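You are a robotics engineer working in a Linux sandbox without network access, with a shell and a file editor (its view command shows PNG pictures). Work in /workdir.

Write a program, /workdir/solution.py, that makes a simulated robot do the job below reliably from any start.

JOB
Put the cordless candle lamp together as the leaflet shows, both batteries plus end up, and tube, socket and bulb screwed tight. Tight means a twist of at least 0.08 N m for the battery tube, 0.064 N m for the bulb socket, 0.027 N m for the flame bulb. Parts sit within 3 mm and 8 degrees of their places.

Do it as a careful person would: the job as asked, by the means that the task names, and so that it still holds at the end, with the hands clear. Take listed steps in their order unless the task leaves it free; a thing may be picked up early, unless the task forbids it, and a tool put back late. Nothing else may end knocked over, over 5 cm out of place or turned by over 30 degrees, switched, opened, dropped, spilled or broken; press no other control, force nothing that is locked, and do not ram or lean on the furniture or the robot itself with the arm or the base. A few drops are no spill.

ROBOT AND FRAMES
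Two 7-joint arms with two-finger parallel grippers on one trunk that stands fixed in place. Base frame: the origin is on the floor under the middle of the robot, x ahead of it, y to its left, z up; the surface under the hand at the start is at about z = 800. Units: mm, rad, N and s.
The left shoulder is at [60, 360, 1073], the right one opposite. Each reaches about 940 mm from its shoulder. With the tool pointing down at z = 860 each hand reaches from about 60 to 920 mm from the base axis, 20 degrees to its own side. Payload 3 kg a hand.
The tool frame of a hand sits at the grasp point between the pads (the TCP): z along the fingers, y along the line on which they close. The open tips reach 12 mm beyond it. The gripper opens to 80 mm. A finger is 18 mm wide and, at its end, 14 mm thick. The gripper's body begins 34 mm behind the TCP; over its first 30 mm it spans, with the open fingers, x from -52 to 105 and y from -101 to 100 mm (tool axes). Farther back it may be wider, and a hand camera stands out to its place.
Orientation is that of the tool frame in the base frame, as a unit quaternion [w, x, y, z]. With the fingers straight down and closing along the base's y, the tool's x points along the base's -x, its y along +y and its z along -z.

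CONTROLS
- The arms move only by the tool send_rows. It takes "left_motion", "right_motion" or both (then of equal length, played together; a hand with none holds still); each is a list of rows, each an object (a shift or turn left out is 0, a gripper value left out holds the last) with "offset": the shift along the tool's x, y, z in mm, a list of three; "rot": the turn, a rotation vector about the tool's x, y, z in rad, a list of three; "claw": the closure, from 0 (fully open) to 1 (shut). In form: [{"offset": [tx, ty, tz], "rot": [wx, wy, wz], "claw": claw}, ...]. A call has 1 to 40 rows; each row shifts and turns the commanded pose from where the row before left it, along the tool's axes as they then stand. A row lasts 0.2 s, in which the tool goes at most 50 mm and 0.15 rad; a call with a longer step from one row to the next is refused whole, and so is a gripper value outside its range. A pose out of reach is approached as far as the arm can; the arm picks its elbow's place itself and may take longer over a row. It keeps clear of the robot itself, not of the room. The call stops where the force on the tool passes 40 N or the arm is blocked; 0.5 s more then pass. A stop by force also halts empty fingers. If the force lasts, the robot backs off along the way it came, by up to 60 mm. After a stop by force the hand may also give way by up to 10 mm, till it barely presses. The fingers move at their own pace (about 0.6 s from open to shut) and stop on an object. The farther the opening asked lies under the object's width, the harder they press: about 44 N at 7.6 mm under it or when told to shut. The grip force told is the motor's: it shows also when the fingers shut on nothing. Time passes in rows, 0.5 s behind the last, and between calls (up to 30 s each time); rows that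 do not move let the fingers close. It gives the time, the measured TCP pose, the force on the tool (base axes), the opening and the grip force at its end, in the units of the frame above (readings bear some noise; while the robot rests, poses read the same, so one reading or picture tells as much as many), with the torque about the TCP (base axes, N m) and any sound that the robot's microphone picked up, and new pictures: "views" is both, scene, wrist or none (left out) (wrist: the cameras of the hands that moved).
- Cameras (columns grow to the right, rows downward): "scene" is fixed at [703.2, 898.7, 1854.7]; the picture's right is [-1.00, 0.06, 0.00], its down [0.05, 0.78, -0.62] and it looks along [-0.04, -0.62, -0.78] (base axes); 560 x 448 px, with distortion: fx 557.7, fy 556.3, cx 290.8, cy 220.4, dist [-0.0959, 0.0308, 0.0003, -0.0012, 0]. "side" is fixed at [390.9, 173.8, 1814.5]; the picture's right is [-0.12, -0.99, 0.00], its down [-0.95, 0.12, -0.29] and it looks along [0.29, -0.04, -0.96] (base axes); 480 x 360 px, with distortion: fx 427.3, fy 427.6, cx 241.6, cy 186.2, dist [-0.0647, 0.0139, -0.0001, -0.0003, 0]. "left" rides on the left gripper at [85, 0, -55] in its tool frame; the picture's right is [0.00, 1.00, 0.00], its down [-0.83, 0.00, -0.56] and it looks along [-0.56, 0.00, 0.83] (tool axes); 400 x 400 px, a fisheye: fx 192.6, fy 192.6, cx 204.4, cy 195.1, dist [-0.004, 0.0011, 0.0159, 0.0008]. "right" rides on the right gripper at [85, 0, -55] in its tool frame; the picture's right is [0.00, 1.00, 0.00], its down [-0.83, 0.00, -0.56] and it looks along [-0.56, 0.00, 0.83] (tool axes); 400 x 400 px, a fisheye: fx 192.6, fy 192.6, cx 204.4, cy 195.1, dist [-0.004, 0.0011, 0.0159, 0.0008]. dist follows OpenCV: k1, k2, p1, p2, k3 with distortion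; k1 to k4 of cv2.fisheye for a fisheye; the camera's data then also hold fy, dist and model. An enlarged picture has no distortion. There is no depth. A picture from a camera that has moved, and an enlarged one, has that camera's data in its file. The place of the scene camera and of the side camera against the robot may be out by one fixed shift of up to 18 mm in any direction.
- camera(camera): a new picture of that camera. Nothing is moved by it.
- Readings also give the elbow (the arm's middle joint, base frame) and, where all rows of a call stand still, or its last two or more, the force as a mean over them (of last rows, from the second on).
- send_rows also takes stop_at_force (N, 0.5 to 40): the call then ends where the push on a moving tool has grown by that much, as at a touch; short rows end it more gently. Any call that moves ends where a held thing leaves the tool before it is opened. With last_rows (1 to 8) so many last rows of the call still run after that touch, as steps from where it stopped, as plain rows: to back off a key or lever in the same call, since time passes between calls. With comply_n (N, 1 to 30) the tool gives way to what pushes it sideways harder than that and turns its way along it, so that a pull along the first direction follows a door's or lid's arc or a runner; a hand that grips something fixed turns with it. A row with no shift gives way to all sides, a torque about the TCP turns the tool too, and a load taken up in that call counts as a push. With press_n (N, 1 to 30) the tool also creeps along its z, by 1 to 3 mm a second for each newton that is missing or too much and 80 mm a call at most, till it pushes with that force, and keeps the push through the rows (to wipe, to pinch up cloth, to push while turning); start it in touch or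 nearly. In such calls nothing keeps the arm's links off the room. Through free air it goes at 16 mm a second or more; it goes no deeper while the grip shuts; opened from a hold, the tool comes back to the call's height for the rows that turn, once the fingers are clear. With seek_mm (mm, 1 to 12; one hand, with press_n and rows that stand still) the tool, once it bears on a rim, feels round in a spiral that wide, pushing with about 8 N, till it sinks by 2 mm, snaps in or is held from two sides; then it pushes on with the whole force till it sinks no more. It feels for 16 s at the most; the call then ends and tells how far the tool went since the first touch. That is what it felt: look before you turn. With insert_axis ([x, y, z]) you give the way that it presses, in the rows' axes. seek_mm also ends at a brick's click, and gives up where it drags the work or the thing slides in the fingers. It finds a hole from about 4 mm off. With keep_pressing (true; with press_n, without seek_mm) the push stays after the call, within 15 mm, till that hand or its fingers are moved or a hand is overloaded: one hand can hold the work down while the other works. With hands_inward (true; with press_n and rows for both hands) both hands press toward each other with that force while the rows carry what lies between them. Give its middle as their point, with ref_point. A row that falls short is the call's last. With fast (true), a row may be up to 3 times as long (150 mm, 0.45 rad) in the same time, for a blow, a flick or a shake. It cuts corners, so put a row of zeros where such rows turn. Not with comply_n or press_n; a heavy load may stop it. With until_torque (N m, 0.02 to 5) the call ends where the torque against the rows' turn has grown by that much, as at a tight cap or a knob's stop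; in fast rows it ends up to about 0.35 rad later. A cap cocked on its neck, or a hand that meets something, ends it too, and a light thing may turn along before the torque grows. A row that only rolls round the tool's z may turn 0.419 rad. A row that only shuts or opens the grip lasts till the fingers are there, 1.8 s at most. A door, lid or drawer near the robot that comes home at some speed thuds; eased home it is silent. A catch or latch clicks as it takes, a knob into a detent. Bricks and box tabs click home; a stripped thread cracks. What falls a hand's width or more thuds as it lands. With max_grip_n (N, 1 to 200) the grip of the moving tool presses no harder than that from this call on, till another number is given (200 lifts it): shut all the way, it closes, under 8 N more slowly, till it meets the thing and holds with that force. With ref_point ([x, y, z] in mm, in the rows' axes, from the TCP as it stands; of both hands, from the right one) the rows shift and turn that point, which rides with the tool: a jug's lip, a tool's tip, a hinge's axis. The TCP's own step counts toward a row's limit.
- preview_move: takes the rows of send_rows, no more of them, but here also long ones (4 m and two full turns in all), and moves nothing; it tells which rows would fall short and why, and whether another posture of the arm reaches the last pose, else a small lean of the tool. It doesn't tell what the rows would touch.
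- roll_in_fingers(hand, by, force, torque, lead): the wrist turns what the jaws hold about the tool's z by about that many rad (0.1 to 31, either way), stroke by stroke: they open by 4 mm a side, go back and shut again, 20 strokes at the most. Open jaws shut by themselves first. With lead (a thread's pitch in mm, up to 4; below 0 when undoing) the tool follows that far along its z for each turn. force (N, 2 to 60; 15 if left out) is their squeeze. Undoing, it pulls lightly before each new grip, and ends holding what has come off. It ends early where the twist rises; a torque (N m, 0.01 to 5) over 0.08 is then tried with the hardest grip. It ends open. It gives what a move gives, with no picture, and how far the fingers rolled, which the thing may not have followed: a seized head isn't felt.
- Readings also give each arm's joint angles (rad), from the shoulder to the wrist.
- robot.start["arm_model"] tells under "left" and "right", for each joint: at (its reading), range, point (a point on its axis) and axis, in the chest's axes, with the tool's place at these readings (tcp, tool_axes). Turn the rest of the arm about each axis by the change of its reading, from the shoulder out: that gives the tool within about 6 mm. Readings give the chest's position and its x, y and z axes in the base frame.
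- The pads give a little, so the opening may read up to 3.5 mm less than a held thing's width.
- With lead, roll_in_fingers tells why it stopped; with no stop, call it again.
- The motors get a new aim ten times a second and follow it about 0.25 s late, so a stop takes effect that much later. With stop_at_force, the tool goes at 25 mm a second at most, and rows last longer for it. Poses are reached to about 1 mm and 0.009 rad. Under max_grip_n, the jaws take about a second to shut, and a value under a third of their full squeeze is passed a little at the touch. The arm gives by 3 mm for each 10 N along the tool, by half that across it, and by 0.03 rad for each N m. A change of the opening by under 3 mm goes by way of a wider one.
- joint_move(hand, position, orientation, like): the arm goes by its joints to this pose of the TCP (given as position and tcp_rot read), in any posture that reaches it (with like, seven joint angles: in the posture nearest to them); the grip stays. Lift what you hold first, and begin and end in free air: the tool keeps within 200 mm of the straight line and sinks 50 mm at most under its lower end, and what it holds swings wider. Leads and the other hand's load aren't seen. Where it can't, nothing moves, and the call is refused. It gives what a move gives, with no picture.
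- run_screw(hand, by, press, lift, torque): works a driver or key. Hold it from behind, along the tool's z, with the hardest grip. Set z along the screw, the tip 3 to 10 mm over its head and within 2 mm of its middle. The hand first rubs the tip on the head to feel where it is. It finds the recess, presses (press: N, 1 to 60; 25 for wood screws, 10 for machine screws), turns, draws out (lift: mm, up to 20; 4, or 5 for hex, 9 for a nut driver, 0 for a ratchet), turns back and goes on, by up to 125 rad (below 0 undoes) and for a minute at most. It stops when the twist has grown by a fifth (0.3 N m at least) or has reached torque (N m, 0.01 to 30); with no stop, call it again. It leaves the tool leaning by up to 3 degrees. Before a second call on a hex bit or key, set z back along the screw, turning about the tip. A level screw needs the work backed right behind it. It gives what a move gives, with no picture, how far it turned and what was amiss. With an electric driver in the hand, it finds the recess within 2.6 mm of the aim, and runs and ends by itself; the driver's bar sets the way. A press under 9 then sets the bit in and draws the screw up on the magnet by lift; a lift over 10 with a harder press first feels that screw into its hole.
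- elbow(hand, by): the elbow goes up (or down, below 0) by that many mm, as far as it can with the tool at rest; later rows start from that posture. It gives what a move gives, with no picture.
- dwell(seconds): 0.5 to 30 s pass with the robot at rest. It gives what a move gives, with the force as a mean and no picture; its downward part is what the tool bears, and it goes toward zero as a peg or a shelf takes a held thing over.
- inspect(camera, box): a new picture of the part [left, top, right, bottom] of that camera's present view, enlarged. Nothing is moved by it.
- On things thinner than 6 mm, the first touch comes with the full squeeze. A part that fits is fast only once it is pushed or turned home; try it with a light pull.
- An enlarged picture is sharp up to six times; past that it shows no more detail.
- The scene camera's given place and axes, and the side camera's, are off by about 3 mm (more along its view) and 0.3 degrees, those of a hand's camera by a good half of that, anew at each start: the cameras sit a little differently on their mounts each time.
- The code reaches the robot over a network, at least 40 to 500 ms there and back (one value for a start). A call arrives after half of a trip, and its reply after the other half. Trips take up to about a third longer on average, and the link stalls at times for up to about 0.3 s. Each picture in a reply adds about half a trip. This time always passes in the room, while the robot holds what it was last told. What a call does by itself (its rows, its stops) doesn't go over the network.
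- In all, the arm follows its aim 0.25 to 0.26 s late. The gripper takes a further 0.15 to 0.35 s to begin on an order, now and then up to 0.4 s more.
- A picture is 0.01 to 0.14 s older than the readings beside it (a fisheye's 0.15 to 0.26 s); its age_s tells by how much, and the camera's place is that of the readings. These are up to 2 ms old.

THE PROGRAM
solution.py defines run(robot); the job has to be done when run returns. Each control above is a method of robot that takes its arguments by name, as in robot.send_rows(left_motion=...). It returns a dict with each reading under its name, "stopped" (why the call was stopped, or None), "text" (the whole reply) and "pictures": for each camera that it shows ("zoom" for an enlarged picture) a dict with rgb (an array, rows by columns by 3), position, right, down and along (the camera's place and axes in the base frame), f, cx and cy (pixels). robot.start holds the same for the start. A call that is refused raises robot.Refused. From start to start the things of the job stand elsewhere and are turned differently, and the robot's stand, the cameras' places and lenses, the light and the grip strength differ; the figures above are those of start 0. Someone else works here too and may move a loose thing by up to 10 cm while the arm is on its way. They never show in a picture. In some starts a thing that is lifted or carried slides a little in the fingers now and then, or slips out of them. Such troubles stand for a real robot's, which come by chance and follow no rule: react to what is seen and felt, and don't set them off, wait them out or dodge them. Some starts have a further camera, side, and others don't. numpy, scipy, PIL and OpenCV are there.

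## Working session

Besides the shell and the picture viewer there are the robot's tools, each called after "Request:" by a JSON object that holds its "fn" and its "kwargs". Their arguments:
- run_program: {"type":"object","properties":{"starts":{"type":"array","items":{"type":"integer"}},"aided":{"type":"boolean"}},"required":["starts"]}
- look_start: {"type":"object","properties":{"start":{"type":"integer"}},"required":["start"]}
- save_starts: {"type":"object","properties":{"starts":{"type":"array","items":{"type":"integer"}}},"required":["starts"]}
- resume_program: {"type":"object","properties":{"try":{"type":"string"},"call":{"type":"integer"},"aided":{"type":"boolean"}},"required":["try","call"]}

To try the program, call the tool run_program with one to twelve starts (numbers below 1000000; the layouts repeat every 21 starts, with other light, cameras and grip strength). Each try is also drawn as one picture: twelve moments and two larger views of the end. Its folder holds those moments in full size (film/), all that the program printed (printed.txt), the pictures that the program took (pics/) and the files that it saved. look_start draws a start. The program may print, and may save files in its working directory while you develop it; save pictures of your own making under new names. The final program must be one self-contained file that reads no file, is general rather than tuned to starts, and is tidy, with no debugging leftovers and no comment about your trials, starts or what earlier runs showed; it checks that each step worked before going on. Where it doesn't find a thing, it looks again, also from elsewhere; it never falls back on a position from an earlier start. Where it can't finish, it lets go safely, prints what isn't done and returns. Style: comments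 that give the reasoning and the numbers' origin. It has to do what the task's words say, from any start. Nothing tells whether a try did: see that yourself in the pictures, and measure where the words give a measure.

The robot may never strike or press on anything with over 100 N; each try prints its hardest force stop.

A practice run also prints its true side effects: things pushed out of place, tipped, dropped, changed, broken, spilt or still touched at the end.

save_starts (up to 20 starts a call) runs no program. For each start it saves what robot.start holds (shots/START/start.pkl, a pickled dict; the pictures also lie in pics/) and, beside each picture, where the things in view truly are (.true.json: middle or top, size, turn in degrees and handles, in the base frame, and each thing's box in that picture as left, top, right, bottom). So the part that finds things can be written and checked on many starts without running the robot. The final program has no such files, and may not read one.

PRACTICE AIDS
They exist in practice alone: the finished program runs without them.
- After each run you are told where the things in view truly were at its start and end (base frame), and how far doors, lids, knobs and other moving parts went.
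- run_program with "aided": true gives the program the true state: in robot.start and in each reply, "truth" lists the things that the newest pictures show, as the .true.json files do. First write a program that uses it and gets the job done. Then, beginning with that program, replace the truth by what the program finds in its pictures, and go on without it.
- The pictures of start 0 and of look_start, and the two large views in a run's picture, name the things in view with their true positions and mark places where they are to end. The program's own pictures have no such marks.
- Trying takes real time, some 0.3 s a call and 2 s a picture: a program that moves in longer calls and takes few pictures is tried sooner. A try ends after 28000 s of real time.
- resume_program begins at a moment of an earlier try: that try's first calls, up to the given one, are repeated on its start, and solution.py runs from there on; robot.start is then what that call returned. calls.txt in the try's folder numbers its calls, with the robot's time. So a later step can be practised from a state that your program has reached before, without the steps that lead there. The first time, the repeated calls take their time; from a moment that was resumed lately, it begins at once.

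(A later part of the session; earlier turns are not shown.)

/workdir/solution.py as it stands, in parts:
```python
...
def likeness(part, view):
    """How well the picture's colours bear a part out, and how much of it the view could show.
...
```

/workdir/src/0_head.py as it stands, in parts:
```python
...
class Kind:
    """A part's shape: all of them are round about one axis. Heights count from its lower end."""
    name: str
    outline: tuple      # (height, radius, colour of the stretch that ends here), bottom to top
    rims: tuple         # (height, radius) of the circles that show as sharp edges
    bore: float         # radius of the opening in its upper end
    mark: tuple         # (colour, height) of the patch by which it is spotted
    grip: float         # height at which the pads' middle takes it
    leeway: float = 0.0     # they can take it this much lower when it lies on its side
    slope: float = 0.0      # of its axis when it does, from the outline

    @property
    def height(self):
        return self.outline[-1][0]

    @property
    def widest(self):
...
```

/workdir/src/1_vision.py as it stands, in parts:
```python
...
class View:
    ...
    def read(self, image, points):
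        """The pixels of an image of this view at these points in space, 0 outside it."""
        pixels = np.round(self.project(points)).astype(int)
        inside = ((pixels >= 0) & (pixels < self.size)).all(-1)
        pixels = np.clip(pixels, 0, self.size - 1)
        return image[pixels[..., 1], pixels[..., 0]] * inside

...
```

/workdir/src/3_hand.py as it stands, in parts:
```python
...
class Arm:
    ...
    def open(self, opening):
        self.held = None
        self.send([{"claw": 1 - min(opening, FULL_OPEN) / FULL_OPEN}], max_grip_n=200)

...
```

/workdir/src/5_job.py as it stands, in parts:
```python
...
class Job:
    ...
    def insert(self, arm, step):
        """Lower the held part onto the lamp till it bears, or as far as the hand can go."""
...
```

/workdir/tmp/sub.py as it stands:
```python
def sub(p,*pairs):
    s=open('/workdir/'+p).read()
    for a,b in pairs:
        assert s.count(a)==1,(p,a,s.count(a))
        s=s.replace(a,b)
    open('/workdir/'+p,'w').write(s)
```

```bash
cd /workdir && cat src/5_job.py
```

```text
# ---------------------------------------------------------------------------------------------
# The job
# ---------------------------------------------------------------------------------------------

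# From these places, 60 mm over the leaflet's top edge, the hand cameras see all that the arms
# reach; the two boxes are the halves of the wide picture that look past the fingers.
LOOKOUTS = {"right": ((730, -330), (710, -90)), "left": ((710, 110), (700, 350))}
LOOKOUT_HEIGHT = 1130.0
LOOKOUT_BOXES = ([55, 45, 235, 225], [175, 45, 355, 225])
PARKED_JOINTS = [-0.3, -0.5, 0.0, 2.4, 0.0, 1.2, -0.3]     # of either arm, parked with its elbow up
GRIP = 30.0
TOUCH = 4.0             # eight times the noise of the force readings
SEATED = 2.5            # the task allows 3 mm; a part's height is seen to half a mm
ATTEMPTS = 9


class Job:
    def __init__(self, robot):
        self.robot = robot
        self.arms = [Arm(robot, side) for side in LOOKOUTS]
        self.scene = None
        self.done = 1           # steps of the leaflet; the first is the foot itself
        self.attempt = 0        # at the present step
        self.offers = 0         # how often the part that was last picked up has been brought to the lamp

    @property
    def holder(self):
        return next((arm for arm in self.arms if arm.held), None)

    def on_lamp(self, step):
        """Whether the step's part has been left on the lamp: it went there and is nowhere else."""
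        needed = sum(later.kind is step.kind for later in STEPS[self.done:])
        return self.offers and not self.holder and sum(part.kind is step.kind for part in self.scene.loose) < needed

    # Getting about

    def above(self, arm, pose, extra=0.0):
        """The pose raised till the hand is 20 mm over the tallest part, wherever that may stand."""
        tallest = max(built(min(self.done + 1, len(STEPS))).height + 5, TUBE.height)
        return raised(pose, max(TABLE + tallest + 20 + extra + lowest_point(pose, arm.held) - pose[2], 0))

    def park(self, arm):
        """Out of the other arm's way and short of the sideboard. There is room to bring the elbow
        back up, which wanders off from move to move till the shoulder meets its stop."""
        goal = np.array([450, -480 * arm.reach.sign, LOOKOUT_HEIGHT, 0, 0, 0])
        if np.linalg.norm((arm.pose - goal)[:3]) > 10:
            self.cross(arm, goal)
        if arm.drift > 0.3:
            arm.take_posture(PARKED_JOINTS)

    def travel(self, arm, goal, **options):
        for other in self.arms:
            if other is not arm or arm.drift > 0.7:
                self.park(other)
        return self.cross(arm, goal, **options)

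    def cross(self, arm, goal, **options):
        """Up, across and down. Where the straight way across is barred, try it higher, and by way
        of an upright hand nearer the robot."""
        for extra, inward in itertools.product((0, 50, 100, 170), (None, 0, 120)):
            corners = [self.above(arm, pose, extra) for pose in (arm.aim, goal)]
            if inward is not None:
                corners.insert(1, shifted(np.mean(corners, 0) * (1, 1, 1, 0, 0, 1), -inward * heading(0.0)))
            legs = [arm.reach.pulled_in(line(*ends)) for ends in itertools.pairwise([arm.aim, *corners, goal])]
            across = np.vstack([legs[0][-1], *legs[1:-1]])
            if self.scene is None or self.scene.passable(arm, across):
                poses = np.vstack(legs)
                if arm.can_follow(poses):
                    return arm.go(poses, **options)
        raise Trouble(f"the {arm.side} arm has no free way to {goal[:3].round()}")

    # Looking

    def survey(self):
        """Find the furniture and all parts that are still to be used. One that is overlooked could be
        run into, so look up to twice more, from other places; so do later attempts."""
        first = 3 * max(self.attempt - 1, 0)
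        for count in range(first, first + 3):
            self.look_round((50 * heading(2.4 * count) - 30 * heading(0.0)) * (count > 0))
            if len(self.scene.loose) + bool(self.offers) >= len(STEPS) - self.done:
                return

    def look_round(self, shift):
        views = []
        for arm in self.arms:
            for x, y in LOOKOUTS[arm.side]:
                goal = shifted(np.array([x, y, LOOKOUT_HEIGHT, 0, -0.06, 0]), shift)
                reply = self.travel(arm, arm.reach.pulled_in(goal, 10), opening=FULL_OPEN, views="wrist")
                if arm.balance is None:
                    arm.calibrate(reply["pictures"][arm.side])
                views += [arm.zoom(box) for box in LOOKOUT_BOXES]
        room = Room(views) if self.scene is None else self.scene.room
        for view in views:
            room.hide_leaflet(view)
        # The part in hand before may be on the lamp by now.
        counts = range(self.done, self.done + 1 + bool(self.offers))
        score, lamp = max((spot([standing(built(count), 0, 0)], views, room, []) for count in counts), key=lambda pair: pair[0])
        if score < SPOTTED:
            raise Trouble("the foot is not to be seen")
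        found = [lamp]
        # Large parts first: their brass and grey would otherwise pass for small ones.
        for kind in sorted((step.kind for step in STEPS[self.done:]), key=lambda kind: -kind.height * kind.widest):
            found += filter(None, [find(kind, views, room, found)])
        self.scene = Scene(self.arms, room, replace(lamp, kind=built(self.done)), found[1:])

    def refresh(self, arm, picture):
        """Check the parts near the hand, and look for any that someone has moved. Tells if one was."""
        before, gone, view = self.scene, [], arm.view(picture)
        before.room.hide_leaflet(view)
        view.hide([arm.holding()] if arm.held else [])
        for part in sorted(before.parts, key=lambda part: np.linalg.norm(part.base - view.eye)):
            score, shown = likeness(part, view)
            if shown > 0.5 and score < SPOTTED and np.linalg.norm((part.base - arm.pose[:3])[:2]) < 200:
                gone.append(part)
            else:
                view.hide([part])
        for part in gone:
            score, found = spot([part], [view], before.room, [other for other in before.parts if other not in gone])
            if score > SPOTTED and np.linalg.norm(found.base - part.base) > 5:
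                self.scene = self.scene.having(part, found)
        return self.scene is not before

    def pinpoint(self, arm, part, view=None, above=-np.inf):
        """A part's exact place on the table, from its edges above some z in an enlarged picture."""
        view = view or arm.look_at(part.skin)
        others = [other for other in self.scene.parts if apart(other, part)]
        swing = None if part.upright else (UP, part.kind.height / 2, 0.3)
        found, strength = fit(view, part, np.eye(3)[:2], 8, swing, others, above)
        if strength < 0.3 or likeness(found, view)[0] < 0.2:
            raise Trouble(f"the {part.kind.name} is not where it was")
        return found

    def measure_held(self, arm, view):
        """See how the part lies in the fingers now, and tell whether it could be made out. It may have
        slid along itself; that it has swung as well has to show clearly to be believed."""
        tool = view.tool_position, view.tool_rotation
        part, height = arm.held.carried(*tool), (PAD * UP - arm.held.base) @ arm.held.axis
        slid = fit(view, part, [part.axis], 8)
        swung = fit(view, part, [part.axis], 8, (tool[1][:, 1], height, 0.25))
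        part, strength = swung if swung[1] > slid[1] + 0.05 else slid
        if strength > 0.22:
            arm.held = part.seen_from(*tool)
        return strength > 0.22

    def examine(self, step, arm, beside=0.0):
        """Look at the lamp from above, with an arm that can work there; each attempt does so from
        another side. Returns that arm, the picture, and the whole lamp as it should now be."""
        arm = next((other for other in (arm, *self.arms) if other and self.scene.serves(other)), arm or self.arms[0])
        lamp = replace(self.scene.lamp, kind=built(self.done + 1))
        pose = self.scene.vantage(arm, lamp, beside, arm.aim[5] + 0.9 * arm.reach.sign * (self.attempt % 4))
        if np.linalg.norm((pose - arm.aim)[:2]) < 5 and np.linalg.norm(arm.aim[3:5]) < 0.05:
            arm.move(raised(arm.aim, pose[2] - arm.aim[2]))
            arm.move(pose)
        else:
            self.travel(arm, pose, opening=opening_for(step))
        view = arm.look_at(lamp.skin)
        lamp = self.pinpoint(arm, lamp, view)
        self.scene.lamp = replace(lamp, kind=built(self.done))
        return arm, view, lamp

    def height_on_lamp(self, step, view):
        """The step's part as it sits on the lamp. It cannot be lower than its seat."""
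        part = standing(step.kind, *self.scene.lamp.base[:2], step.seat + 6)
        part, strength = fit(view, part, [UP], 7, others=[self.scene.lamp])
        if strength < 0.3:
            raise Trouble(f"the {step.kind.name} is not to be seen on the lamp")
        return part

    # Handling

    def take(self, arm, part, pose):
        """Go down to a part whose place is known exactly, and grip it."""
        ready = raised(hover_over(part, pose), 4 - GAP)
        arm.move(ready)
        if arm.feel(pose, 5 if part.upright else 2, TOUCH) and arm.pose[2] > pose[2] + 2.5:
            arm.move(ready)
            raise Trouble(f"the fingers met something on the way down to the {part.kind.name}")
        self.close_on(arm, part)

    def close_on(self, arm, part):
        before = arm.opening
        arm.shut(GRIP)
        held, opening = in_fingers(part, arm.pose), arm.opening
        if not -4 < opening - (part.kind.height if by_ends(held) else part.kind.width) < 2:
            arm.open(before)
            raise Trouble(f"the fingers shut to {opening:.0f} mm on the {part.kind.name}")
        arm.held = held

    def pick_up(self, choice):
        """Pick a part up as chosen, unless the view from over it shows that things have been moved."""
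        arm, part = choice.arm, choice.part
        hover = hover_over(part, choice.pose)
        arm.shunned.append(choice.pose)         # till it has worked
        reply = self.travel(arm, arm.reach.pulled_in(self.above(arm, hover)), opening=choice.opening, views="wrist")
        if not self.refresh(arm, reply["pictures"][arm.side]):
            arm.move(hover)
            found = self.pinpoint(arm, part)
            local = part.seen_from(choice.pose[:3], rotation_of(choice.pose)).base
            yaw = choice.pose[5] + np.cross(part.axis, found.axis)[2]
            self.take(arm, found, poses_for(found.base, local, yaw, choice.pose[3:5] @ -heading(yaw + np.pi / 2)[:2]))
            self.scene, self.offers = self.scene.having(part, None), 0
        arm.shunned.pop()

    def set_down(self, arm, target):
        """Put the held part on the table, and see how it is there."""
        choice = self.scene.setting_down(arm, arm.held, target, self.scene.lamp if target.kind is FOOT else None)
        if choice.cost == np.inf:
            return self.put_aside(arm)
        self.travel(arm, raised(choice.pose, 30.0))
        seen = target.upright and self.measure_held(arm, arm.look_at(arm.holding().skin))
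        pose = placing_poses(target, arm.held, choice.pose[5])
        arm.move(raised(pose, 5.0 if seen else 15.0))
        if not arm.feel(raised(pose, -8.0), 1.0, TOUCH):
            raise Trouble(f"the {target.kind.name} did not meet the table")
        arm.open(arm.opening + PLAY)
        arm.move(hover_over(target, arm.aim))
        self.scene = self.scene.having(None, self.pinpoint(arm, target))

    def put_aside(self, arm):
        part = self.scene.lamp if arm.held.kind is FOOT else arm.holding()
        best = cheapest(self.scene.setting_down(arm, arm.held, target, part).dearer(DETOUR * (not target.upright))
                        for target in self.scene.targets(arm, part, part.kind.topples and not in_groove(arm.held)))
        if best.cost == np.inf:
            raise Trouble(f"there is no place to set the {part.kind.name} down")
        self.set_down(arm, best.target)

    def place_foot(self):
        """Move the foot, if that lets the arms get at the lamp and the parts better."""
        while not self.holder and (choice := self.scene.moving_foot()):
            self.pick_up(choice)
        if self.holder:
            self.set_down(self.holder, choice.target)

    def fetch(self, step):
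        """Pick up the step's part in a way in which it can go onto the lamp."""
        for _ in range(6):
            if not any(part.kind is step.kind for part in self.scene.loose):
                raise Trouble(f"no {step.kind.name} is to be seen")
            choice = self.scene.fetching(step, detours=2)
            if choice.cost == np.inf:
                break
            self.pick_up(choice)
            if self.holder and choice.target is None:
                return
            if self.holder:
                self.set_down(self.holder, choice.target)
        raise Trouble(f"there is no way to bring the {step.kind.name} to the lamp")

    def aim_at_lamp(self, arm, step):
        """Bring the held part over the lamp and see both in one picture. Returns the hand's yaw."""
        for _ in range(4):
            choice = self.scene.mounting(arm, arm.held, step)
            if choice.cost == np.inf:
                raise Trouble(f"the {step.kind.name} cannot be set on the lamp as it is held")
            lamp, tilt, yaw = self.scene.lamp, tilt_of(arm.held), choice.pose[5]
            self.travel(arm, lookout_poses(lamp, arm.held, step, yaw))
            # The lamp's top tells its place best, unless the camera is about level with it.
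            top = TABLE + (lamp.kind.height - 45) * (tilt < 0.55)
            view = arm.look_at(np.vstack([arm.holding().skin, lamp.skin[lamp.skin[:, 2] > top]]))
            if not self.measure_held(arm, view):
                raise Trouble(f"the {step.kind.name} is not to be made out in the fingers")
            if abs(tilt_of(arm.held) - tilt) < 0.07 and self.scene.lowest(arm.held, step) <= step.enters:
                view.hide([arm.holding()])
                try:
                    self.scene.lamp = self.pinpoint(arm, lamp, view, top)
                    return yaw
                except Trouble:
                    if not self.refresh(arm, self.robot.camera(camera=arm.side)["pictures"][arm.side]):
                        raise
        raise Trouble(f"the {step.kind.name} keeps moving in the fingers")

    def insert(self, arm, step):
        """Lower the held part onto the lamp till it bears, or as far as the hand can go."""
        self.offers += 1
        yaw = self.aim_at_lamp(arm, step)
        lamp, held = self.scene.lamp, arm.held

        def at(height):
            return mount_poses(lamp, held, height, yaw)

        def height():
            return arm.holding().base[2] - TABLE

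        arm.move(at(step.meets + 8))
        arm.move(at(step.meets + 3))
        lowest = self.scene.lowest(held, step)
        if arm.feel(at(step.enters - 2), 1.5, TOUCH) and height() > step.enters:
            arm.seek(-held.axis)
            if height() > step.enters:
                arm.move(raised(arm.pose, GAP))
                raise Trouble(f"the {step.kind.name} does not go on")
        elif not step.tight or height() < step.enters - 1.5:
            arm.feel(raised(arm.aim, lowest - (lowest == step.seat) * 3 - height()), 4, TOUCH)
        self.scene.lamp = standing(lamp.kind, *arm.holding().base[:2])
        if not (step.tight and in_groove(held) and self.scene.serves(arm)):
            part = arm.holding()
            arm.open(opening_for(part))
            arm.move(arm.reach.pulled_in(hover_over(part, arm.aim)))

    def take_on_lamp(self, step, arm):
        """Grip the step's part from straight above where it sits on the lamp."""
        arm, view, _ = self.examine(step, arm)
        part = self.height_on_lamp(step, view)
        pose = grip_poses(part, arm.reach.yaws(part.base).max(), 0.0)
        if hand_gaps(pose[None], part.kind.width, self.scene.lamp.skin) < 1:
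            raise Trouble(f"the fingers do not reach the {step.kind.name} on the lamp")
        arm.move(hover_over(part, pose), opening=opening_for(part))
        self.take(arm, part, pose)
        return arm

    def screw(self, arm, step):
        """Screw the part that is held on the lamp tight, stroke by stroke, and let go of it."""
        scene, kind = self.scene, step.kind
        yaws = arm.reach.yaws(scene.lamp.base)
        # The press holds the foot on the table against the twist: 0.02 N m for each N. The twist
        # exceeds what is asked by three times the noise of its readings.
        press, twist = 120 * step.tight + 3, step.tight + 0.07
        for stroke in range(8):     # the threads have three turns, which take five strokes
            if stroke:
                arm.roll(yaws.max())
                arm.move(grip_poses(part, yaws.max(), 0.0))
                self.close_on(arm, part)
            try:
                # A quick stroke also feels the foot's inertia, so a slow one has the last word.
                tight = (arm.roll(yaws.min(), press=press, torque=twist)
                         and arm.roll(max(arm.aim[5] - 0.8, yaws.min() - 0.2), 0.08, press, twist))
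                if np.linalg.norm((arm.pose[:3] - scene.lamp.base)[:2]) > 2:
                    scene.lamp = standing(scene.lamp.kind, *arm.pose[:2])
                part = standing(kind, *scene.lamp.base[:2], max(arm.holding().base[2] - TABLE, step.seat))
            finally:
                arm.open(opening_for(step))
            if tight:
                return
        raise Trouble(f"the {kind.name} does not get tight")

    def confirm(self, step, arm):
        """See that the step's part sits at its height. A battery shows from straight over the tube."""
        arm, view, lamp = self.examine(step, arm, CAMERA_PLACE[0] * (step.kind is BATTERY))
        if step.kind is BATTERY:
            view = arm.look_at(lamp.circle(lamp.kind.height, 10), 3)
            seated = cap_strength(view, standing(BATTERY, *lamp.base[:2], step.seat + 1)) > 0.4
        else:
            seated = likeness(lamp, view)[0] > 0.5 and self.height_on_lamp(step, view).base[2] < TABLE + step.seat + SEATED
        if not seated:
            raise Trouble(f"the {step.kind.name} does not sit as it should")
        self.scene.lamp = lamp

    def add(self, step):
        """One step of the leaflet, from wherever an earlier attempt at it has left things."""
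        if self.done == 1 and not self.holder and not self.offers and not any(map(self.scene.serves, self.arms)):
            self.place_foot()
        if self.on_lamp(step) and not step.tight and self.attempt % 3 == 0:
            self.take_on_lamp(step, None)       # two looks have found it amiss: set it on anew
        elif not self.holder and not self.on_lamp(step):
            self.fetch(step)
        arm = self.holder
        if arm:
            self.insert(arm, step)
        if step.tight:
            arm = self.holder or self.take_on_lamp(step, arm)
            self.screw(arm, step)
        self.confirm(step, arm)
        self.done, self.offers = self.done + 1, 0

    def persist(self, action, *arguments):
        """Try an action till it works. After a mishap a part in hand is offered to the lamp once
        more; otherwise it is put aside, and everything is looked at anew."""
        for self.attempt in range(ATTEMPTS):
            try:
                if self.holder and self.offers != 1:
                    self.put_aside(self.holder)
                if not self.holder and (self.attempt or self.scene is None):
                    self.survey()
                return action(*arguments)
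            except (Trouble, self.robot.Refused) as trouble:
                print(f"Step {self.done + 1}, attempt {self.attempt + 1}: {trouble}.")
        raise Trouble("too many attempts")

    def withdraw(self):
        """Let go of what is still held, on the table, and take the hands away."""
        for arm in sorted(self.arms, key=lambda arm: -arm.pose[0]):
            for _ in range(3):
                with suppress(Trouble, self.robot.Refused):
                    if arm.held:
                        self.put_aside(arm)
                    self.park(arm)
                    break


def run(robot):
    job = Job(robot)
    with suppress(Trouble):
        job.persist(job.place_foot)
        for step in STEPS[1:]:
            job.persist(job.add, step)
    job.withdraw()
    missing = ", ".join(step.kind.name for step in STEPS[job.done:])
    print(f"Not done: {missing}." if missing else "The lamp is together.")
```

```bash
cd /workdir && cat dev/debug.py && cat tmp/sum.py && ls tries 2>/dev/null | tail -30; ls
```

```text
# ---- development only ----
import pickle, time, traceback, os
np.set_printoptions(precision=1, suppress=True, linewidth=220)
LOG = open('log.txt', 'w'); S = dict(calls=0, clock=0, truth=None, n=0, views=0)
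def log(*a): print(f"{S['calls']:3d} {S['clock']:5.0f}", *a, file=LOG, flush=True)
TRUE_NAME = {'foot': 'weighted lamp foot', 'lamp': 'weighted lamp foot'}
def swivel(r,k):
    w,x,y,z=r[k+'_tcp_rot']; t=Rotation.from_quat([x,y,z,w]).as_matrix()[:,2]; sh=np.array([60,360 if k=='left' else -360,1073.]); e=np.array(r[k+'_elbow'])
    fl=np.array(r[k+'_position'])-207*t; wr=fl-88*square_to(fl-e,t); a=unit(wr-sh); up=square_to(UP,a); return np.arctan2((e-sh)@np.cross(up,a),(e-sh)@up)
class Spy:
    def __init__(s, robot): s.r = robot; s.start = robot.start; s.Refused = robot.Refused
    def __getattr__(s, name):
        def call(**kw):
            S['calls'] += 1
            try: r = getattr(s.r, name)(**kw)
            except s.r.Refused as e: log('REFUSED', name, e); raise
            S['clock'] = r.get('clock', S['clock'])
            if r.get('truth'): S['truth'] = r['truth']
            if name == 'send_rows':
                k = 'left' if 'left_motion' in kw else 'right'
                extra = [l[:170] for l in r['text'].split('\n') if not l.startswith(('left_', 'right_', 'chest', 'clock', 'truth')) and 'joints allow' not in l and 'so far' not in l and l.strip()]
                log(f"  . {k[0]} n={len(kw[k+'_motion'])}", {a: b for a, b in kw.items() if 'motion' not in a and a != 'insert_axis'} or '', np.array(r[k+'_position']), 'F', np.array(r[k+'_force']), f"Tz {r[k+'_ft_torque'][2]:.2f} w {r[k+'_grip_width']} j {' '.join(f'{a:.2f}' for a in r[k+'_joint angles'])} sw {swivel(r,k):.2f}", extra or '')
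            elif name == 'joint_move':
                k = kw['hand']; log('  . JOINT', k, np.array(r[k+'_position']), f"j {' '.join(f'{a:.2f}' for a in r[k+'_joint angles'])}", [l[:170] for l in r['text'].split('\n') if not l.startswith(('left_', 'right_', 'chest', 'clock', 'truth')) and l.strip()])
            elif name == 'preview_move' and 'every row is' not in r['text']: log('  . preview', r['text'][:200])
            return r
        return call
def error(part):
    T = [t for t in S['truth'] or [] if t['name'] == TRUE_NAME.get(part.kind.name, part.kind.name)]
    if not T: return ''
    mid = part.at(20.0) if part.kind.name == 'lamp' else part.middle
    t = min(T, key=lambda t: np.linalg.norm(mid - t['centre']))
    return f"err {mid - t['centre']} tilt {np.degrees(np.arccos(min(part.axis[2], 1))):.0f}/{t['tilt']}"
def keep(view):
    if not hasattr(view, 'id'):
        S['views'] += 1; view.id = S['views']
        state = {k: v for k, v in view.__dict__.items() if k not in ('rgb', 'slopes', 'colours')}
        pickle.dump(dict(view=state, truth=S['truth'], balance=S.get('balance', {}).get(id(view))), open(f'v{view.id:03d}.pkl', 'wb'))
    return view.id
_view = Arm.view
def view(self, picture):
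    v = _view(self, picture); v.balance = self.balance; keep(v); return v
Arm.view = view
def spy_fit(f):
    def g(view, part, *a, **k):
        found, strength = f(view, part, *a, **k); S['n'] += 1
        local = found.seen_from(view.tool_position, view.tool_rotation)
        like = likeness(found, view)
        log(f"#{S['n']} v{keep(view)} fit{len(a[0])}{'s' if len(a) > 2 and a[2] else ''} {part.kind.name} moved {found.base - part.base} s={strength:.2f} like={like[0]:.2f}/{like[1]:.2f}", error(found), f"local {local.base} {np.degrees(tilt_of(local)):.1f}")
        cv2.imwrite(f"f{S['n']:03d}.jpg", overlay(view, [found], 1, f"{S['n']} {f.__name__} {strength:.2f}"), [1, 93])
        pickle.dump(dict(f=f.__name__, view=view.id, open=np.packbits(view.open), part=flat(part), found=flat(found), args=[[flat(p) if isinstance(p, Part) else p for p in x] if isinstance(x, list) else x for x in a]), open(f"f{S['n']:03d}.pkl", 'wb'))
        return found, strength
    return g
def flat(p): return (p.kind.name if p.kind.name != 'lamp' else [built(n) is p.kind for n in range(1, 9)].index(True) + 1, p.base, p.axis) if p else None
def unflat(t): return t and Part(built(t[0]) if isinstance(t[0], int) else {s.kind.name: s.kind for s in STEPS}[t[0]], t[1], t[2])
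fit = spy_fit(fit)
_nub = cap_strength
def cap_strength(view, battery):
    s = _nub(view, battery); S['n'] += 1; log(f"#{S['n']} v{keep(view)} cap {battery.base} {s:.2f} other level {_nub(view, battery.shifted(UP * (50 if battery.base[2] < 870 else -50))):.2f}"); return s
_spot = spot
def spot(models, views, *a, **k):
    score, part = _spot(models, views, *a, **k)
    log(f'spot {models[0].kind.name} in v{views[0].id}+{len(views)-1} {score:.2f}', *((part.base, part.axis.round(2).tolist(), error(part)) if part else ())); return score, part
def trace(name):
    f = getattr(Job, name)
    def g(self, *a, **k):
        log('>', name, *[x.side if isinstance(x, Arm) else x.kind.name if isinstance(x, (Step, Part)) else np.round(x, 2).tolist() if isinstance(x, np.ndarray) else f'{x.arm.side} {x.part.kind.name} cost {x.cost:.0f} {np.round(x.pose, 2).tolist()} -> {flat(x.target)}' if isinstance(x, Choice) else '' for x in a])
        if name in ('add', 'fetch'):
            sc = self.scene
            pickle.dump(dict(done=self.done, room=sc.room.__dict__, lamp=flat(sc.lamp), loose=[flat(p) for p in sc.loose], arms=[{k: flat(v) if k == 'held' else v for k, v in x.__dict__.items() if k not in ('robot', 'reach')} | dict(shoulder=x.reach.shoulder) for x in self.arms]), open(f"state_{S['calls']}.pkl", 'wb'))
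        try: return f(self, *a, **k)
        except Trouble as e: log('! trouble in', name, e); raise
    setattr(Job, name, g)
for name in ('survey', 'pick_up', 'take_on_lamp', 'put_aside', 'set_down', 'place_foot', 'fetch', 'insert', 'screw', 'confirm', 'add', 'withdraw'): trace(name)
_run = run
def run(robot):
    t0 = time.time()
    try: _run(Spy(robot))
    except Exception: log(traceback.format_exc()); print('CRASH', traceback.format_exc().splitlines()[-1])
    log('END'); print(f"robot time {S['clock']:.0f} s, calls {S['calls']}, real {time.time() - t0:.0f} s")
import sys,glob,re
for d in sorted(glob.glob('/workdir/runs/'+sys.argv[1])):
    L=open(d+'/log.txt').read().splitlines(); out=[]
    for i,l in enumerate(L):
        if 'trouble in' in l and (i+1==len(L) or 'trouble in' not in L[i+1]): out.append(l[:3].strip()+':'+l.split('trouble in ')[1][:70])
        if 'seek_mm' in l: out.append(l[:3].strip()+':seek'+(re.findall(r'touch: (\[.*?\])',l) or [''])[0])
        if 'left the tool' in l: out.append(l[:3].strip()+':SLIP'+re.findall(r'(\[.*?\]) F',l)[0]+re.findall(r'row \d+',l)[0]+'/'+re.findall(r'n=(\d+)',l)[0])
        if 'heard' in l: out.append(l[:3].strip()+':'+re.findall(r'heard[^\'"]*',l)[0][:30])
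        if 'preview' in l or 'REFUSED' in l: out.append(l[:3].strip()+':'+l[12:130])
        m=re.search(r'fit1s? (.*?) moved \[(.*?)\]',l)
        if m and abs(float(m[2].split()[2]))>2.5 and 'fit2 lamp' not in L[i-1] and 'fit1' not in L[i-1]: out.append(l[:3].strip()+f':slid {m[1]} {m[2].split()[2]}')
        if re.search(r' spot .*\+0 ',l): out.append(l[:3].strip()+':'+l[10:70])
    print(d.split('/')[-1],L[-1][:9],' | '.join(out)[:int(sys.argv[2]) if len(sys.argv)>2 else 700])
dev
mk.sh
mksab.sh
pics
runs
shots
solution.py
src
start0
tmp
```

```bash
cd /workdir && ls runs | wc -l; ls runs | tail -45 | tr '\n' ' '; df -h . | tail -1; cat > tmp/st_pin.py <<'E'
import sys,glob,re,numpy as np
rows=[]
for d in sorted(glob.glob('/workdir/runs/0*/')):
    n=int(d.split('/')[-2][:3])
    if n<17: continue
    try: L=open(d+'log.txt').read().splitlines()
    except: continue
    for l in L:
        m=re.search(r'#(\d+) v(\d+) fit2s? (.*?) moved \[(.*?)\] s=([\d.]+) like=([-\d.]+)/([\d.]+) (?:err \[(.*?)\])?',l)
        if m:
            e=np.linalg.norm([float(x) for x in m[8].split()][:2]) if m[8] else -1
            rows.append((d.split('/')[-2],m[1],m[3],float(m[5]),float(m[6]),float(m[7]),e))
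print(len(rows))
for r in sorted(rows,key=lambda r:r[3]):
    if r[3]<0.36 or r[4]<0.3 or r[6]>2.5: print(r[0],r[1],r[2],r[3],r[4],r[5],round(r[6],1))
E
python tmp/st_pin.py
```

```text
84
017_start2 017_start5 018_start10 018_start15 018_start2 018_start5 018_start7 018_start9 019_start2 019_start7 020_start63 020_start64 020_start66 020_start67 020_start69 020_start71 020_start74 020_start75 020_start76 020_start77 020_start80 020_start81 021_start71 022_start66 023_start71 024_start42 024_start44 024_start46 024_start47 025_start44 025_start48 025_start49 025_start51 026_start48 026_start52 026_start54 026_start56 027_start52 027_start54 027_start57 027_start58 028_start52 028_start54 028_start59 028_start60 /dev/vda        252G  8.4G   73G  11% /
508
028_start52 57 flame bulb 0.01 0.01 1.0 44.5
024_start44 24 battery 0.02 0.01 1.0 95.5
025_start44 14 battery 0.02 0.01 1.0 86.8
025_start48 44 flame bulb 0.02 0.01 1.0 69.7
027_start57 26 lamp 0.06 -0.26 0.54 8.5
027_start52 28 candle sleeve 0.09 0.27 1.0 73.5
026_start54 27 candle sleeve 0.12 -0.15 1.0 96.4
028_start52 27 lamp 0.18 0.31 0.71 11.4
028_start52 24 lamp 0.23 0.64 0.6 0.7
027_start52 2 battery tube 0.25 0.54 1.0 13.1
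027_start58 6 battery tube 0.25 0.74 0.99 103.8
027_start57 23 candle sleeve 0.32 0.59 1.0 1.6
028_start59 12 battery 0.37 0.26 1.0 2.6
028_start59 24 battery 0.44 0.17 1.0 1.6
028_start52 19 battery 0.48 0.26 1.0 0.9
028_start59 23 battery 0.49 0.14 1.0 1.2
028_start52 16 battery 0.5 0.21 1.0 0.9
028_start54 20 battery 0.5 0.29 1.0 0.5
024_start44 25 battery 0.51 0.26 1.0 0.2
```

```bash
cd /workdir && cat tmp/lg.sh; python - <<'E'
import pickle,glob
import numpy as np
for f in sorted(glob.glob('runs/028_start60/v*.pkl')):
    d=pickle.load(open(f,'rb'))
    b=[t for t in d['truth'] or [] if 'block' in t['name']]
    if b: print(f[-8:], b[0]['centre'], b[0].get('turn'), np.round(d['view']['tool_position']))
E
```

```text
#!/bin/sh
# lg.sh run from to [width] [kind]: the log between two calls without the surveys' chatter
awk -v a=$2 -v b=$3 '$1>=a && $1<=b' /workdir/runs/$1/log.txt | grep -vE "preview|JOINT|\[ *[0-9. -]* 11[23][0-9.]* *\] F|> (add|fetch)|trouble in (add|fetch)" | awk -v k="$5" '!/ spot /||(k!="" && index($0,k))' | sed -E "s/ j (-?[0-9.]+ ){7}sw/ sw/; s/'//g; s/  +/ /g; s/Tz -?[0-9.]+ //" | cut -c1-${4:-170}
v001.pkl [680.0, -300.0, 810.0] None [ 729. -330. 1130.]
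v002.pkl [680.0, -300.0, 810.0] None [ 729. -330. 1130.]
v003.pkl [680.0, -300.0, 810.0] None [ 710.  -90. 1130.]
v004.pkl [680.0, -300.0, 810.0] None [ 710.  -90. 1130.]
v005.pkl [680.0, -300.0, 810.0] None [ 710.  110. 1131.]
v006.pkl [680.0, -300.0, 810.0] None [ 710.  110. 1131.]
v007.pkl [680.0, -300.0, 810.0] None [ 700.  351. 1131.]
v008.pkl [680.0, -300.0, 810.0] None [ 700.  351. 1131.]
v009.pkl [680.0, -300.0, 810.0] None [ 619. -101.  988.]
v010.pkl [680.0, -300.0, 810.0] None [ 618. -103.  868.]
v011.pkl [680.0, -300.0, 810.0] None [ 788. -280.  860.]
v012.pkl [680.0, -300.0, 810.0] None [ 787. -280.  867.]
v013.pkl [680.0, -300.0, 810.0] None [774. -93. 988.]
v014.pkl [680.0, -300.0, 810.0] None [775. -93. 947.]
v015.pkl [680.0, -300.0, 810.0] None [ 803. -258.  965.]
v016.pkl [680.0, -300.0, 810.0] None [ 790. -277.  977.]
v017.pkl [680.0, -300.0, 810.0] None [ 809. -400.  986.]
v018.pkl [680.0, -300.0, 810.0] None [ 809. -400.  877.]
v019.pkl [680.0, -300.0, 810.0] None [ 730. -328. 1129.]
v020.pkl [680.0, -300.0, 810.0] None [ 730. -328. 1129.]
v021.pkl [680.0, -300.0, 810.0] None [ 709.  -90. 1130.]
v022.pkl [680.0, -300.0, 810.0] None [ 709.  -90. 1130.]
v023.pkl [680.0, -300.0, 810.0] None [ 710.  109. 1130.]
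v024.pkl [680.0, -300.0, 810.0] None [ 710.  109. 1130.]
v025.pkl [680.0, -300.0, 810.0] None [ 698.  349. 1130.]
v026.pkl [680.0, -300.0, 810.0] None [ 698.  349. 1130.]
v027.pkl [680.0, -300.0, 810.0] None [ 784. -408.  990.]
v028.pkl [680.0, -300.0, 810.0] None [ 783. -408.  840.]
v029.pkl [680.0, -300.0, 810.0] None [ 654. -164.  841.]
v030.pkl [680.0, -300.0, 810.0] None [ 729. -328. 1132.]
v031.pkl [680.0, -300.0, 810.0] None [ 729. -328. 1132.]
v032.pkl [680.0, -300.0, 810.0] None [ 710.  -90. 1130.]
v033.pkl [680.0, -300.0, 810.0] None [ 710.  -90. 1130.]
v034.pkl [680.0, -300.0, 810.0] None [ 710.  110. 1129.]
v035.pkl [680.0, -300.0, 810.0] None [ 710.  110. 1129.]
v036.pkl [680.0, -300.0, 810.0] None [ 699.  350. 1130.]
v037.pkl [680.0, -300.0, 810.0] None [ 699.  350. 1130.]
v038.pkl [680.0, -300.0, 810.0] None [ 576. -309.  987.]
v039.pkl [680.0, -300.0, 810.0] None [ 575. -309.  876.]
v040.pkl [680.0, -300.0, 810.0] None [ 802. -263. 1011.]
v041.pkl [680.0, -300.0, 810.0] None [ 768. -196.  977.]
v042.pkl [680.0, -300.0, 810.0] None [ 768. -196.  977.]
v043.pkl [680.0, -300.0, 810.0] None [ 651. -158.  991.]
v044.pkl [680.0, -300.0, 810.0] None [ 650. -156.  841.]
v045.pkl [680.0, -309.0, 810.0] None [ 730. -329. 1130.]
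v046.pkl [680.0, -309.0, 810.0] None [ 730. -329. 1130.]
v047.pkl [680.0, -309.0, 810.0] None [ 709.  -90. 1131.]
v048.pkl [680.0, -309.0, 810.0] None [ 709.  -90. 1131.]
v049.pkl [680.0, -309.0, 810.0] None [ 709.  111. 1130.]
v050.pkl [680.0, -309.0, 810.0] None [ 709.  111. 1130.]
v051.pkl [680.0, -309.0, 810.0] None [ 700.  351. 1130.]
v052.pkl [680.0, -309.0, 810.0] None [ 700.  351. 1130.]
v053.pkl [680.0, -309.0, 810.0] None [ 655. -135.  986.]
v054.pkl [680.0, -309.0, 810.0] None [ 654. -135.  842.]
v055.pkl [680.0, -309.0, 810.0] None [ 656. -113.  841.]
v056.pkl [680.0, -309.0, 810.0] None [ 729. -329. 1132.]
v057.pkl [680.0, -309.0, 810.0] None [ 729. -329. 1132.]
v058.pkl [680.0, -309.0, 810.0] None [ 710.  -90. 1130.]
v059.pkl [680.0, -309.0, 810.0] None [ 710.  -90. 1130.]
v060.pkl [680.0, -309.0, 810.0] None [ 709.  110. 1131.]
v061.pkl [680.0, -309.0, 810.0] None [ 709.  110. 1131.]
v062.pkl [680.0, -309.0, 810.0] None [ 701.  351. 1130.]
v063.pkl [680.0, -309.0, 810.0] None [ 701.  351. 1130.]
v064.pkl [680.0, -309.0, 810.0] None [ 649. -116.  988.]
v065.pkl [680.0, -309.0, 810.0] None [ 650. -116.  840.]
v066.pkl [680.0, -309.0, 810.0] None [ 799. -286.  993.]
v067.pkl [680.0, -309.0, 810.0] None [ 706. -272.  976.]
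v068.pkl [680.0, -309.0, 810.0] None [ 706. -272.  976.]
v069.pkl [680.0, -309.0, 810.0] None [674.   5. 985.]
v070.pkl [680.0, -309.0, 810.0] None [674.   4. 922.]
v071.pkl [680.0, -309.0, 810.0] None [ 805. -259. 1051.]
v072.pkl [680.0, -309.0, 810.0] None [ 791. -278.  977.]
v073.pkl [680.0, -309.0, 810.0] None [869. -96. 988.]
v074.pkl [680.0, -309.0, 810.0] None [868. -96. 841.]
v075.pkl [680.0, -309.0, 810.0] None [ 823. -262.  982.]
v076.pkl [680.0, -309.0, 810.0] None [ 791. -278.  978.]
v077.pkl [680.0, -309.0, 810.0] None [ 669.   75. 1003.]
v078.pkl [680.0, -309.0, 810.0] None [668.  76. 849.]
v079.pkl [680.0, -309.0, 810.0] None [ 804. -257.  978.]
v080.pkl [680.0, -309.0, 810.0] None [ 791. -279.  991.]
v081.pkl [680.0, -309.0, 810.0] None [ 740.  -40. 1051.]
v082.pkl [680.0, -309.0, 810.0] None [739. -41. 885.]
v083.pkl [680.0, -309.0, 810.0] None [ 729. -331. 1130.]
v084.pkl [680.0, -309.0, 810.0] None [ 729. -331. 1130.]
v085.pkl [680.0, -309.0, 810.0] None [ 709.  -91. 1130.]
v086.pkl [680.0, -309.0, 810.0] None [ 709.  -91. 1130.]
v087.pkl [680.0, -309.0, 810.0] None [ 710.  110. 1133.]
v088.pkl [680.0, -309.0, 810.0] None [ 710.  110. 1133.]
v089.pkl [680.0, -309.0, 810.0] None [ 700.  350. 1131.]
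v090.pkl [680.0, -309.0, 810.0] None [ 700.  350. 1131.]
v091.pkl [680.0, -309.0, 810.0] None [ 713.  -53. 1051.]
v092.pkl [680.0, -309.0, 810.0] None [713. -52. 849.]
v093.pkl [680.0, -309.0, 810.0] None [ 685. -106.  848.]
v094.pkl [680.0, -309.0, 810.0] None [ 730. -330. 1130.]
v095.pkl [680.0, -309.0, 810.0] None [ 729. -330. 1130.]
v096.pkl [680.0, -309.0, 810.0] None [ 711.  -90. 1129.]
v097.pkl [680.0, -309.0, 810.0] None [ 711.  -90. 1129.]
v098.pkl [680.0, -309.0, 810.0] None [ 710.  110. 1131.]
v099.pkl [680.0, -309.0, 810.0] None [ 710.  110. 1131.]
v100.pkl [680.0, -309.0, 810.0] None [ 700.  351. 1129.]
v101.pkl [680.0, -309.0, 810.0] None [ 700.  351. 1129.]
v102.pkl [680.0, -309.0, 810.0] None [ 678.  -93. 1054.]
v103.pkl [680.0, -309.0, 810.0] None [679. -95. 847.]
v104.pkl [680.0, -309.0, 810.0] None [ 802. -291. 1008.]
v105.pkl [680.0, -309.0, 810.0] None [ 790. -278. 1040.]
v106.pkl [680.0, -309.0, 810.0] None [ 789. -278. 1040.]
```

```bash
cd /workdir && grep -n "v044\|v045" runs/028_start60/log.txt | head -3 | cut -c1-100; tmp/lg.sh 028_start60 150 206 210
```

```text
150 290 #14 v39 fit2 battery moved [-0.8 -0.3 0. ] s=0.56 like=0.94/1.00 err [0.1 0.5 0. ] tilt 0/0 local [ 0.6 0.2 76.1] -0.0
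151 291 . r n=4 [ 575.5 -309.1 866.2] F [ 0.7 -0.4 -0.1] w 33.7 sw -0.04 
152 293 . r n=6 {stop_at_force: 4.0} [ 574.7 -308.9 846. ] F [ 0.9 -1.1 -0.4] w 33.7 sw -0.03 
153 295 . r n=1 {max_grip_n: 30.0} [ 574.7 -308.9 846.1] F [-0.8 0.1 -0.6] w 13.0 sw -0.03 
153 295 > insert right battery
155 300 . r n=23 [ 802.5 -263.4 1010.4] F [ 0.2 0. -0.3] w 13.0 sw -0.10 
156 300 #15 v40 fit1 battery moved [0. 0. 0.1] s=0.50 like=0.87/0.83 err [0.1 0.8 0.5] tilt 0/1 local [-0. -0. 46.] -0.0
156 300 #16 v40 fit1s battery moved [0. 0. 0.1] s=0.50 like=0.87/0.83 err [0.1 0.8 0.5] tilt 0/1 local [ 0. -0. 46.] -0.0
156 300 #17 v40 fit2 lamp moved [-1.4 0.6 0. ] s=0.57 like=0.88/0.75 err [-0.4 0.8 0. ] tilt 0/0 local [ 18.4 1.2 210.6] -0.1
157 302 . r n=5 [ 790.3 -278.8 1003.1] F [ 0.6 -0.4 -0.2] w 13.0 sw -0.08 
158 304 . r n=3 [ 790.6 -278.7 998.9] F [ 0.3 0.2 -0.7] w 13.0 sw -0.10 
159 306 . r n=9 {stop_at_force: 4.0} [ 790.4 -278.2 986.7] F [-0.7 0.2 -1.1] w 13.0 sw -0.08 
160 308 . r n=7 {stop_at_force: 4.0} [ 791.4 -278. 965.8] F [ 1.1 -0.3 -0.9] w 13.0 sw -0.10 
161 309 . r n=1 {max_grip_n: 200} [ 791.4 -278. 965.8] F [-0.4 -0.2 0.4] w 34.1 sw -0.10 
162 311 . r n=5 [ 790.6 -278.1 996.5] F [ 0.4 -0.8 -0.6] w 34.1 sw -0.09 
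162 311 > confirm battery right
164 314 . r n=14 [ 767.8 -196.3 976.7] F [ 0. -0.4 -0.6] w 34.1 sw -0.18 
165 314 #18 v41 fit2 lamp moved [-0.7 -0.9 0. ] s=0.52 like=0.89/1.00 err [-0.5 0.3 0. ] tilt 0/0 local [ 85.3 0.5 176.5] -0.0
166 314 #19 v42 cap [ 790.5 -278.7 849. ] 0.58 other level 0.33
166 314 > pick_up right battery cost 155 [650.94, -157.35, 815.73, -0.05, -0.35, -0.14] -> None
168 324 . r n=24 {views: wrist} [ 650.7 -157.8 990.8] F [-0.1 -0.4 0.7] w 47.0 sw 0.00 
169 326 . r n=9 [ 650.4 -156.3 841. ] F [0.3 0.5 0.8] w 47.0 sw 0.04 
170 326 #20 v44 fit2s battery moved [-0.7 -2.6 0. ] s=0.55 like=0.50/1.00 err [-0.4 -0.3 0.1] tilt 90/90 local [-11. 9. 39.9] -70.1
171 328 . r n=4 [ 650.8 -159. 830.2] F [-0.1 -1. 0.3] w 47.0 sw 0.07 
172 330 . r n=9 {stop_at_force: 4.0} [ 649.9 -158.8 815.7] F [-0.9 -0.3 0.2] w 47.0 sw 0.08 
173 333 . r n=1 {max_grip_n: 30.0} [ 650. -158.9 815.6] F [-0.6 -0.1 1. ] w 12.9 sw 0.08 
173 333 SABOTAGE battery
174 334 . r n=3 [ 650. -158.5 823.6] F [-0.5 0.2 0. ] w 12.9 sw 0.06 
175 336 . r n=1 {max_grip_n: 200} [ 650.1 -158.5 823.7] F [ 0.3 1.4 -0.6] w 70.2 sw 0.06 
177 340 . r n=7 [ 650.7 -158.6 873.4] F [-0.5 -0.2 -0.8] w 70.3 sw 0.04 
178 340 TRUTH [(battery, [653.0, -141.0, 807.0], 90), (battery, [791.0, -278.0, 873.0], 0)]
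178 340 > survey
196 361 > pick_up right battery cost 181 [654.91, -135.02, 813.2, 0.0, -0.0, 1.35] -> (battery, array([ 666.5, -136.3, 807.1]), array([-0.6, 0.8, 0. ]))
200 377 . r n=18 {views: wrist} [ 654.7 -134.9 986.3] F [-0.4 -0.1 0.6] w 80.0 sw 0.04 
201 379 . r n=9 [ 653.9 -135.2 841.8] F [ 0.1 -0.2 0.5] w 80.0 sw 0.04 
202 379 #21 v54 fit2s battery moved [-1.2 0. 0. ] s=0.49 like=0.75/1.00 err [-0.6 0.1 0.1] tilt 90/90 local [ 6.1 -24.8 34.7] 0.0
203 381 . r n=4 [ 654.2 -135.4 830.1] F [0.2 1.1 0.7] w 80.0 sw 0.03 
204 384 . r n=10 {stop_at_force: 4.0} [ 653.9 -135.1 812.6] F [-0.1 -0.7 0.2] w 80.0 sw 0.03 
205 386 . r n=1 {max_grip_n: 30.0} [ 653.8 -135.2 812.6] F [-0.2 -0.6 -0.1] w 49.1 sw 0.03 
205 386 > set_down right battery
```

```bash
cd /workdir && python - <<'E'
import sys; sys.path.insert(0,'tmp')
from sub import sub
sub('src/5_job.py',("if strength < 0.3 or likeness(found, view)[0] < 0.2:","if strength < 0.3 or likeness(found, view)[0] < 0.1:"))
sub('src/0_head.py',("""    name: str
    outline: tuple      # (height, radius, colour of the stretch that ends here), bottom to top
    rims: tuple         # (height, radius) of the circles that show as sharp edges
    bore: float         # radius of the opening in its upper end
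    mark: tuple         # (colour, height) of the patch by which it is spotted
    grip: float         # height at which the pads' middle takes it
""","""    name: str
    outline: tuple          # (height, radius, colour of the stretch that ends here), bottom to top
    rims: tuple             # (height, radius) of the circles that show as sharp edges
    bore: float             # radius of the opening in its upper end
    mark: tuple             # (colour, height) of the patch by which it is spotted
    grip: float             # height at which the pads' middle takes it
"""))
E
./mk.sh; grep -c SABOTAGE solution.py
```

```text
0
```

Request:
{"fn": "run_program", "kwargs": {"starts": [84,85,86,87,88,89,90,91,92,93], "aided": true}}

```text
start 84: the simulator could not run this start; take another

start 85: the simulator could not run this start; take another

start 86: the simulator could not run this start; take another

start 87: the simulator could not run this start; take another

start 88: the simulator could not run this start; take another

start 89: the simulator could not run this start; take another

start 90: the simulator could not run this start; take another

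start 91: the simulator could not run this start; take another

start 92: the simulator could not run this start; take another

start 93: the simulator could not run this start; take another
```

```bash
cd /workdir; ls -lat runs | head -8; ls -la solution.py; python -c "
import solution; print('import ok', solution.run)"; rm -rf __pycache__ log.txt; free -m; df -h /tmp . | cat; ps aux --sort=-%mem | head -8 | cut -c1-200
```

```text
total 440
drwxr-xr-x  4 agent agent  4096 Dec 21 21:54 029_start88
drwxr-xr-x  4 agent agent  4096 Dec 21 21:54 029_start93
drwxr-xr-x  4 agent agent  4096 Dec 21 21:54 029_start90
drwxr-xr-x  4 agent agent  4096 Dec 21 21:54 029_start85
drwxr-xr-x  4 agent agent  4096 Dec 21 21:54 029_start91
drwxr-xr-x  4 agent agent  4096 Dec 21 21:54 029_start92
drwxr-xr-x  4 agent agent  4096 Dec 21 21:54 029_start86
-rw-r--r-- 1 agent agent 96456 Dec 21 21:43 solution.py
import ok <function run at 0x7f142eadfba0>
               total        used        free      shared  buff/cache   available
Mem:            3991         408        3300          13         527        3583
Swap:              0           0           0
Filesystem      Size  Used Avail Use% Mounted on
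/dev/vda        252G  9.3G   72G  12% /
/dev/vda        252G  9.3G   72G  12% /
USER       PID %CPU %MEM    VSZ   RSS TTY      STAT START   TIME COMMAND
root         1  0.6  0.3  68312 13260 ?        S<Ll 16:43   2:10 /process_api --firecracker-init --addr 0.0.0.0:2024 --max-ws-buffer-size 32768 --block-local-connections --log-vsock-port 5002 --contro
agent      832  0.0  0.1   5996  5024 ?        Ss   16:45   0:00 bash /dev/fd/3
agent     4843  0.0  0.1   7112  4196 ?        R    21:56   0:00 ps aux --sort=-%mem
agent     4845  0.0  0.0   7696  3336 ?        S    21:56   0:00 cut -c1-200
agent     4829  0.0  0.0   5996  3220 ?        S    21:56   0:00 bash /dev/fd/3
agent     4844  0.0  0.0   7696  3156 ?        S    21:56   0:00 head -8
```

```bash
cd /workdir && for d in runs/029_*; do echo $d $(ls $d | wc -l) "$(tail -n 1 $d/log.txt 2>/dev/null | cut -c1-120)"; done; ls -la runs/029_start88 | head -12; cat runs/029_start88/printed.txt; tail -3 runs/029_start88/calls.txt
```

```text
runs/029_start84 112 164   353 > screw left bulb socket
runs/029_start85 96 148   349 > pick_up left holly ring cost 1 [662.77, 296.44, 813.5, 0.0, -0.0, 0.08] -> None
runs/029_start86 117 248   435   . l n=19 {'views': 'wrist'} [ 716.5   74.9 1129.8] F [-0.3  0.2  0.2] Tz 0.02 w 79.6 j -0.02 0.58 0.64 1.21 
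runs/029_start87 94 163   363 > confirm battery right
runs/029_start88 94 150   312   . l n=18 {'views': 'wrist'} [ 710.1  110.9 1129.4] F [-0.5 -0.9 -0.6] Tz -0.01 w 80.0 j 0.18 0.43 0.25 1.35 
runs/029_start89 124 200   400   . r n=1 {'max_grip_n': 200} [700.  -79.6 989.2] F [ 0.   0.2 -0.3] Tz -0.02 w 40.4 j 0.49 0.54 -0.10 1.52 0.
runs/029_start90 112 164   323 > insert left bulb socket
runs/029_start91 113 160   346 > pick_up right bulb socket cost 47 [755.12, 113.3, 815.73, 0.08, -0.34, 3.37] -> None
runs/029_start92 105 168   349 > insert left bulb socket
runs/029_start93 119 168   341   . r n=5  [ 789.3 -361.2  971. ] F [-0.4  0.  -0.3] Tz 0.00 w 24.7 j -0.16 0.68 0.22 1.35 -0.15 1.14 -0.78 sw
total 66064
drwxr-xr-x  4 agent agent    4096 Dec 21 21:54 .
drwxr-xr-x 96 agent agent    4096 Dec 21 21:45 ..
drwxr-xr-x  2 agent agent   12288 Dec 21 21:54 .link
-rw-r--r--  1 agent agent   23868 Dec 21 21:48 f001.jpg
-rw-r--r--  1 agent agent   21058 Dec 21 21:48 f001.pkl
-rw-r--r--  1 agent agent   38967 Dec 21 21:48 f002.jpg
-rw-r--r--  1 agent agent   20488 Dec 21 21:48 f002.pkl
-rw-r--r--  1 agent agent   39031 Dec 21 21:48 f003.jpg
-rw-r--r--  1 agent agent   20583 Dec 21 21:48 f003.pkl
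-rw-r--r--  1 agent agent   39333 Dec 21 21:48 f004.jpg
-rw-r--r--  1 agent agent   21006 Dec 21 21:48 f004.pkl
Step 6, attempt 1: the holly ring is not where it was.tail: cannot open 'runs/029_start88/calls.txt' for reading: No such file or directory
```

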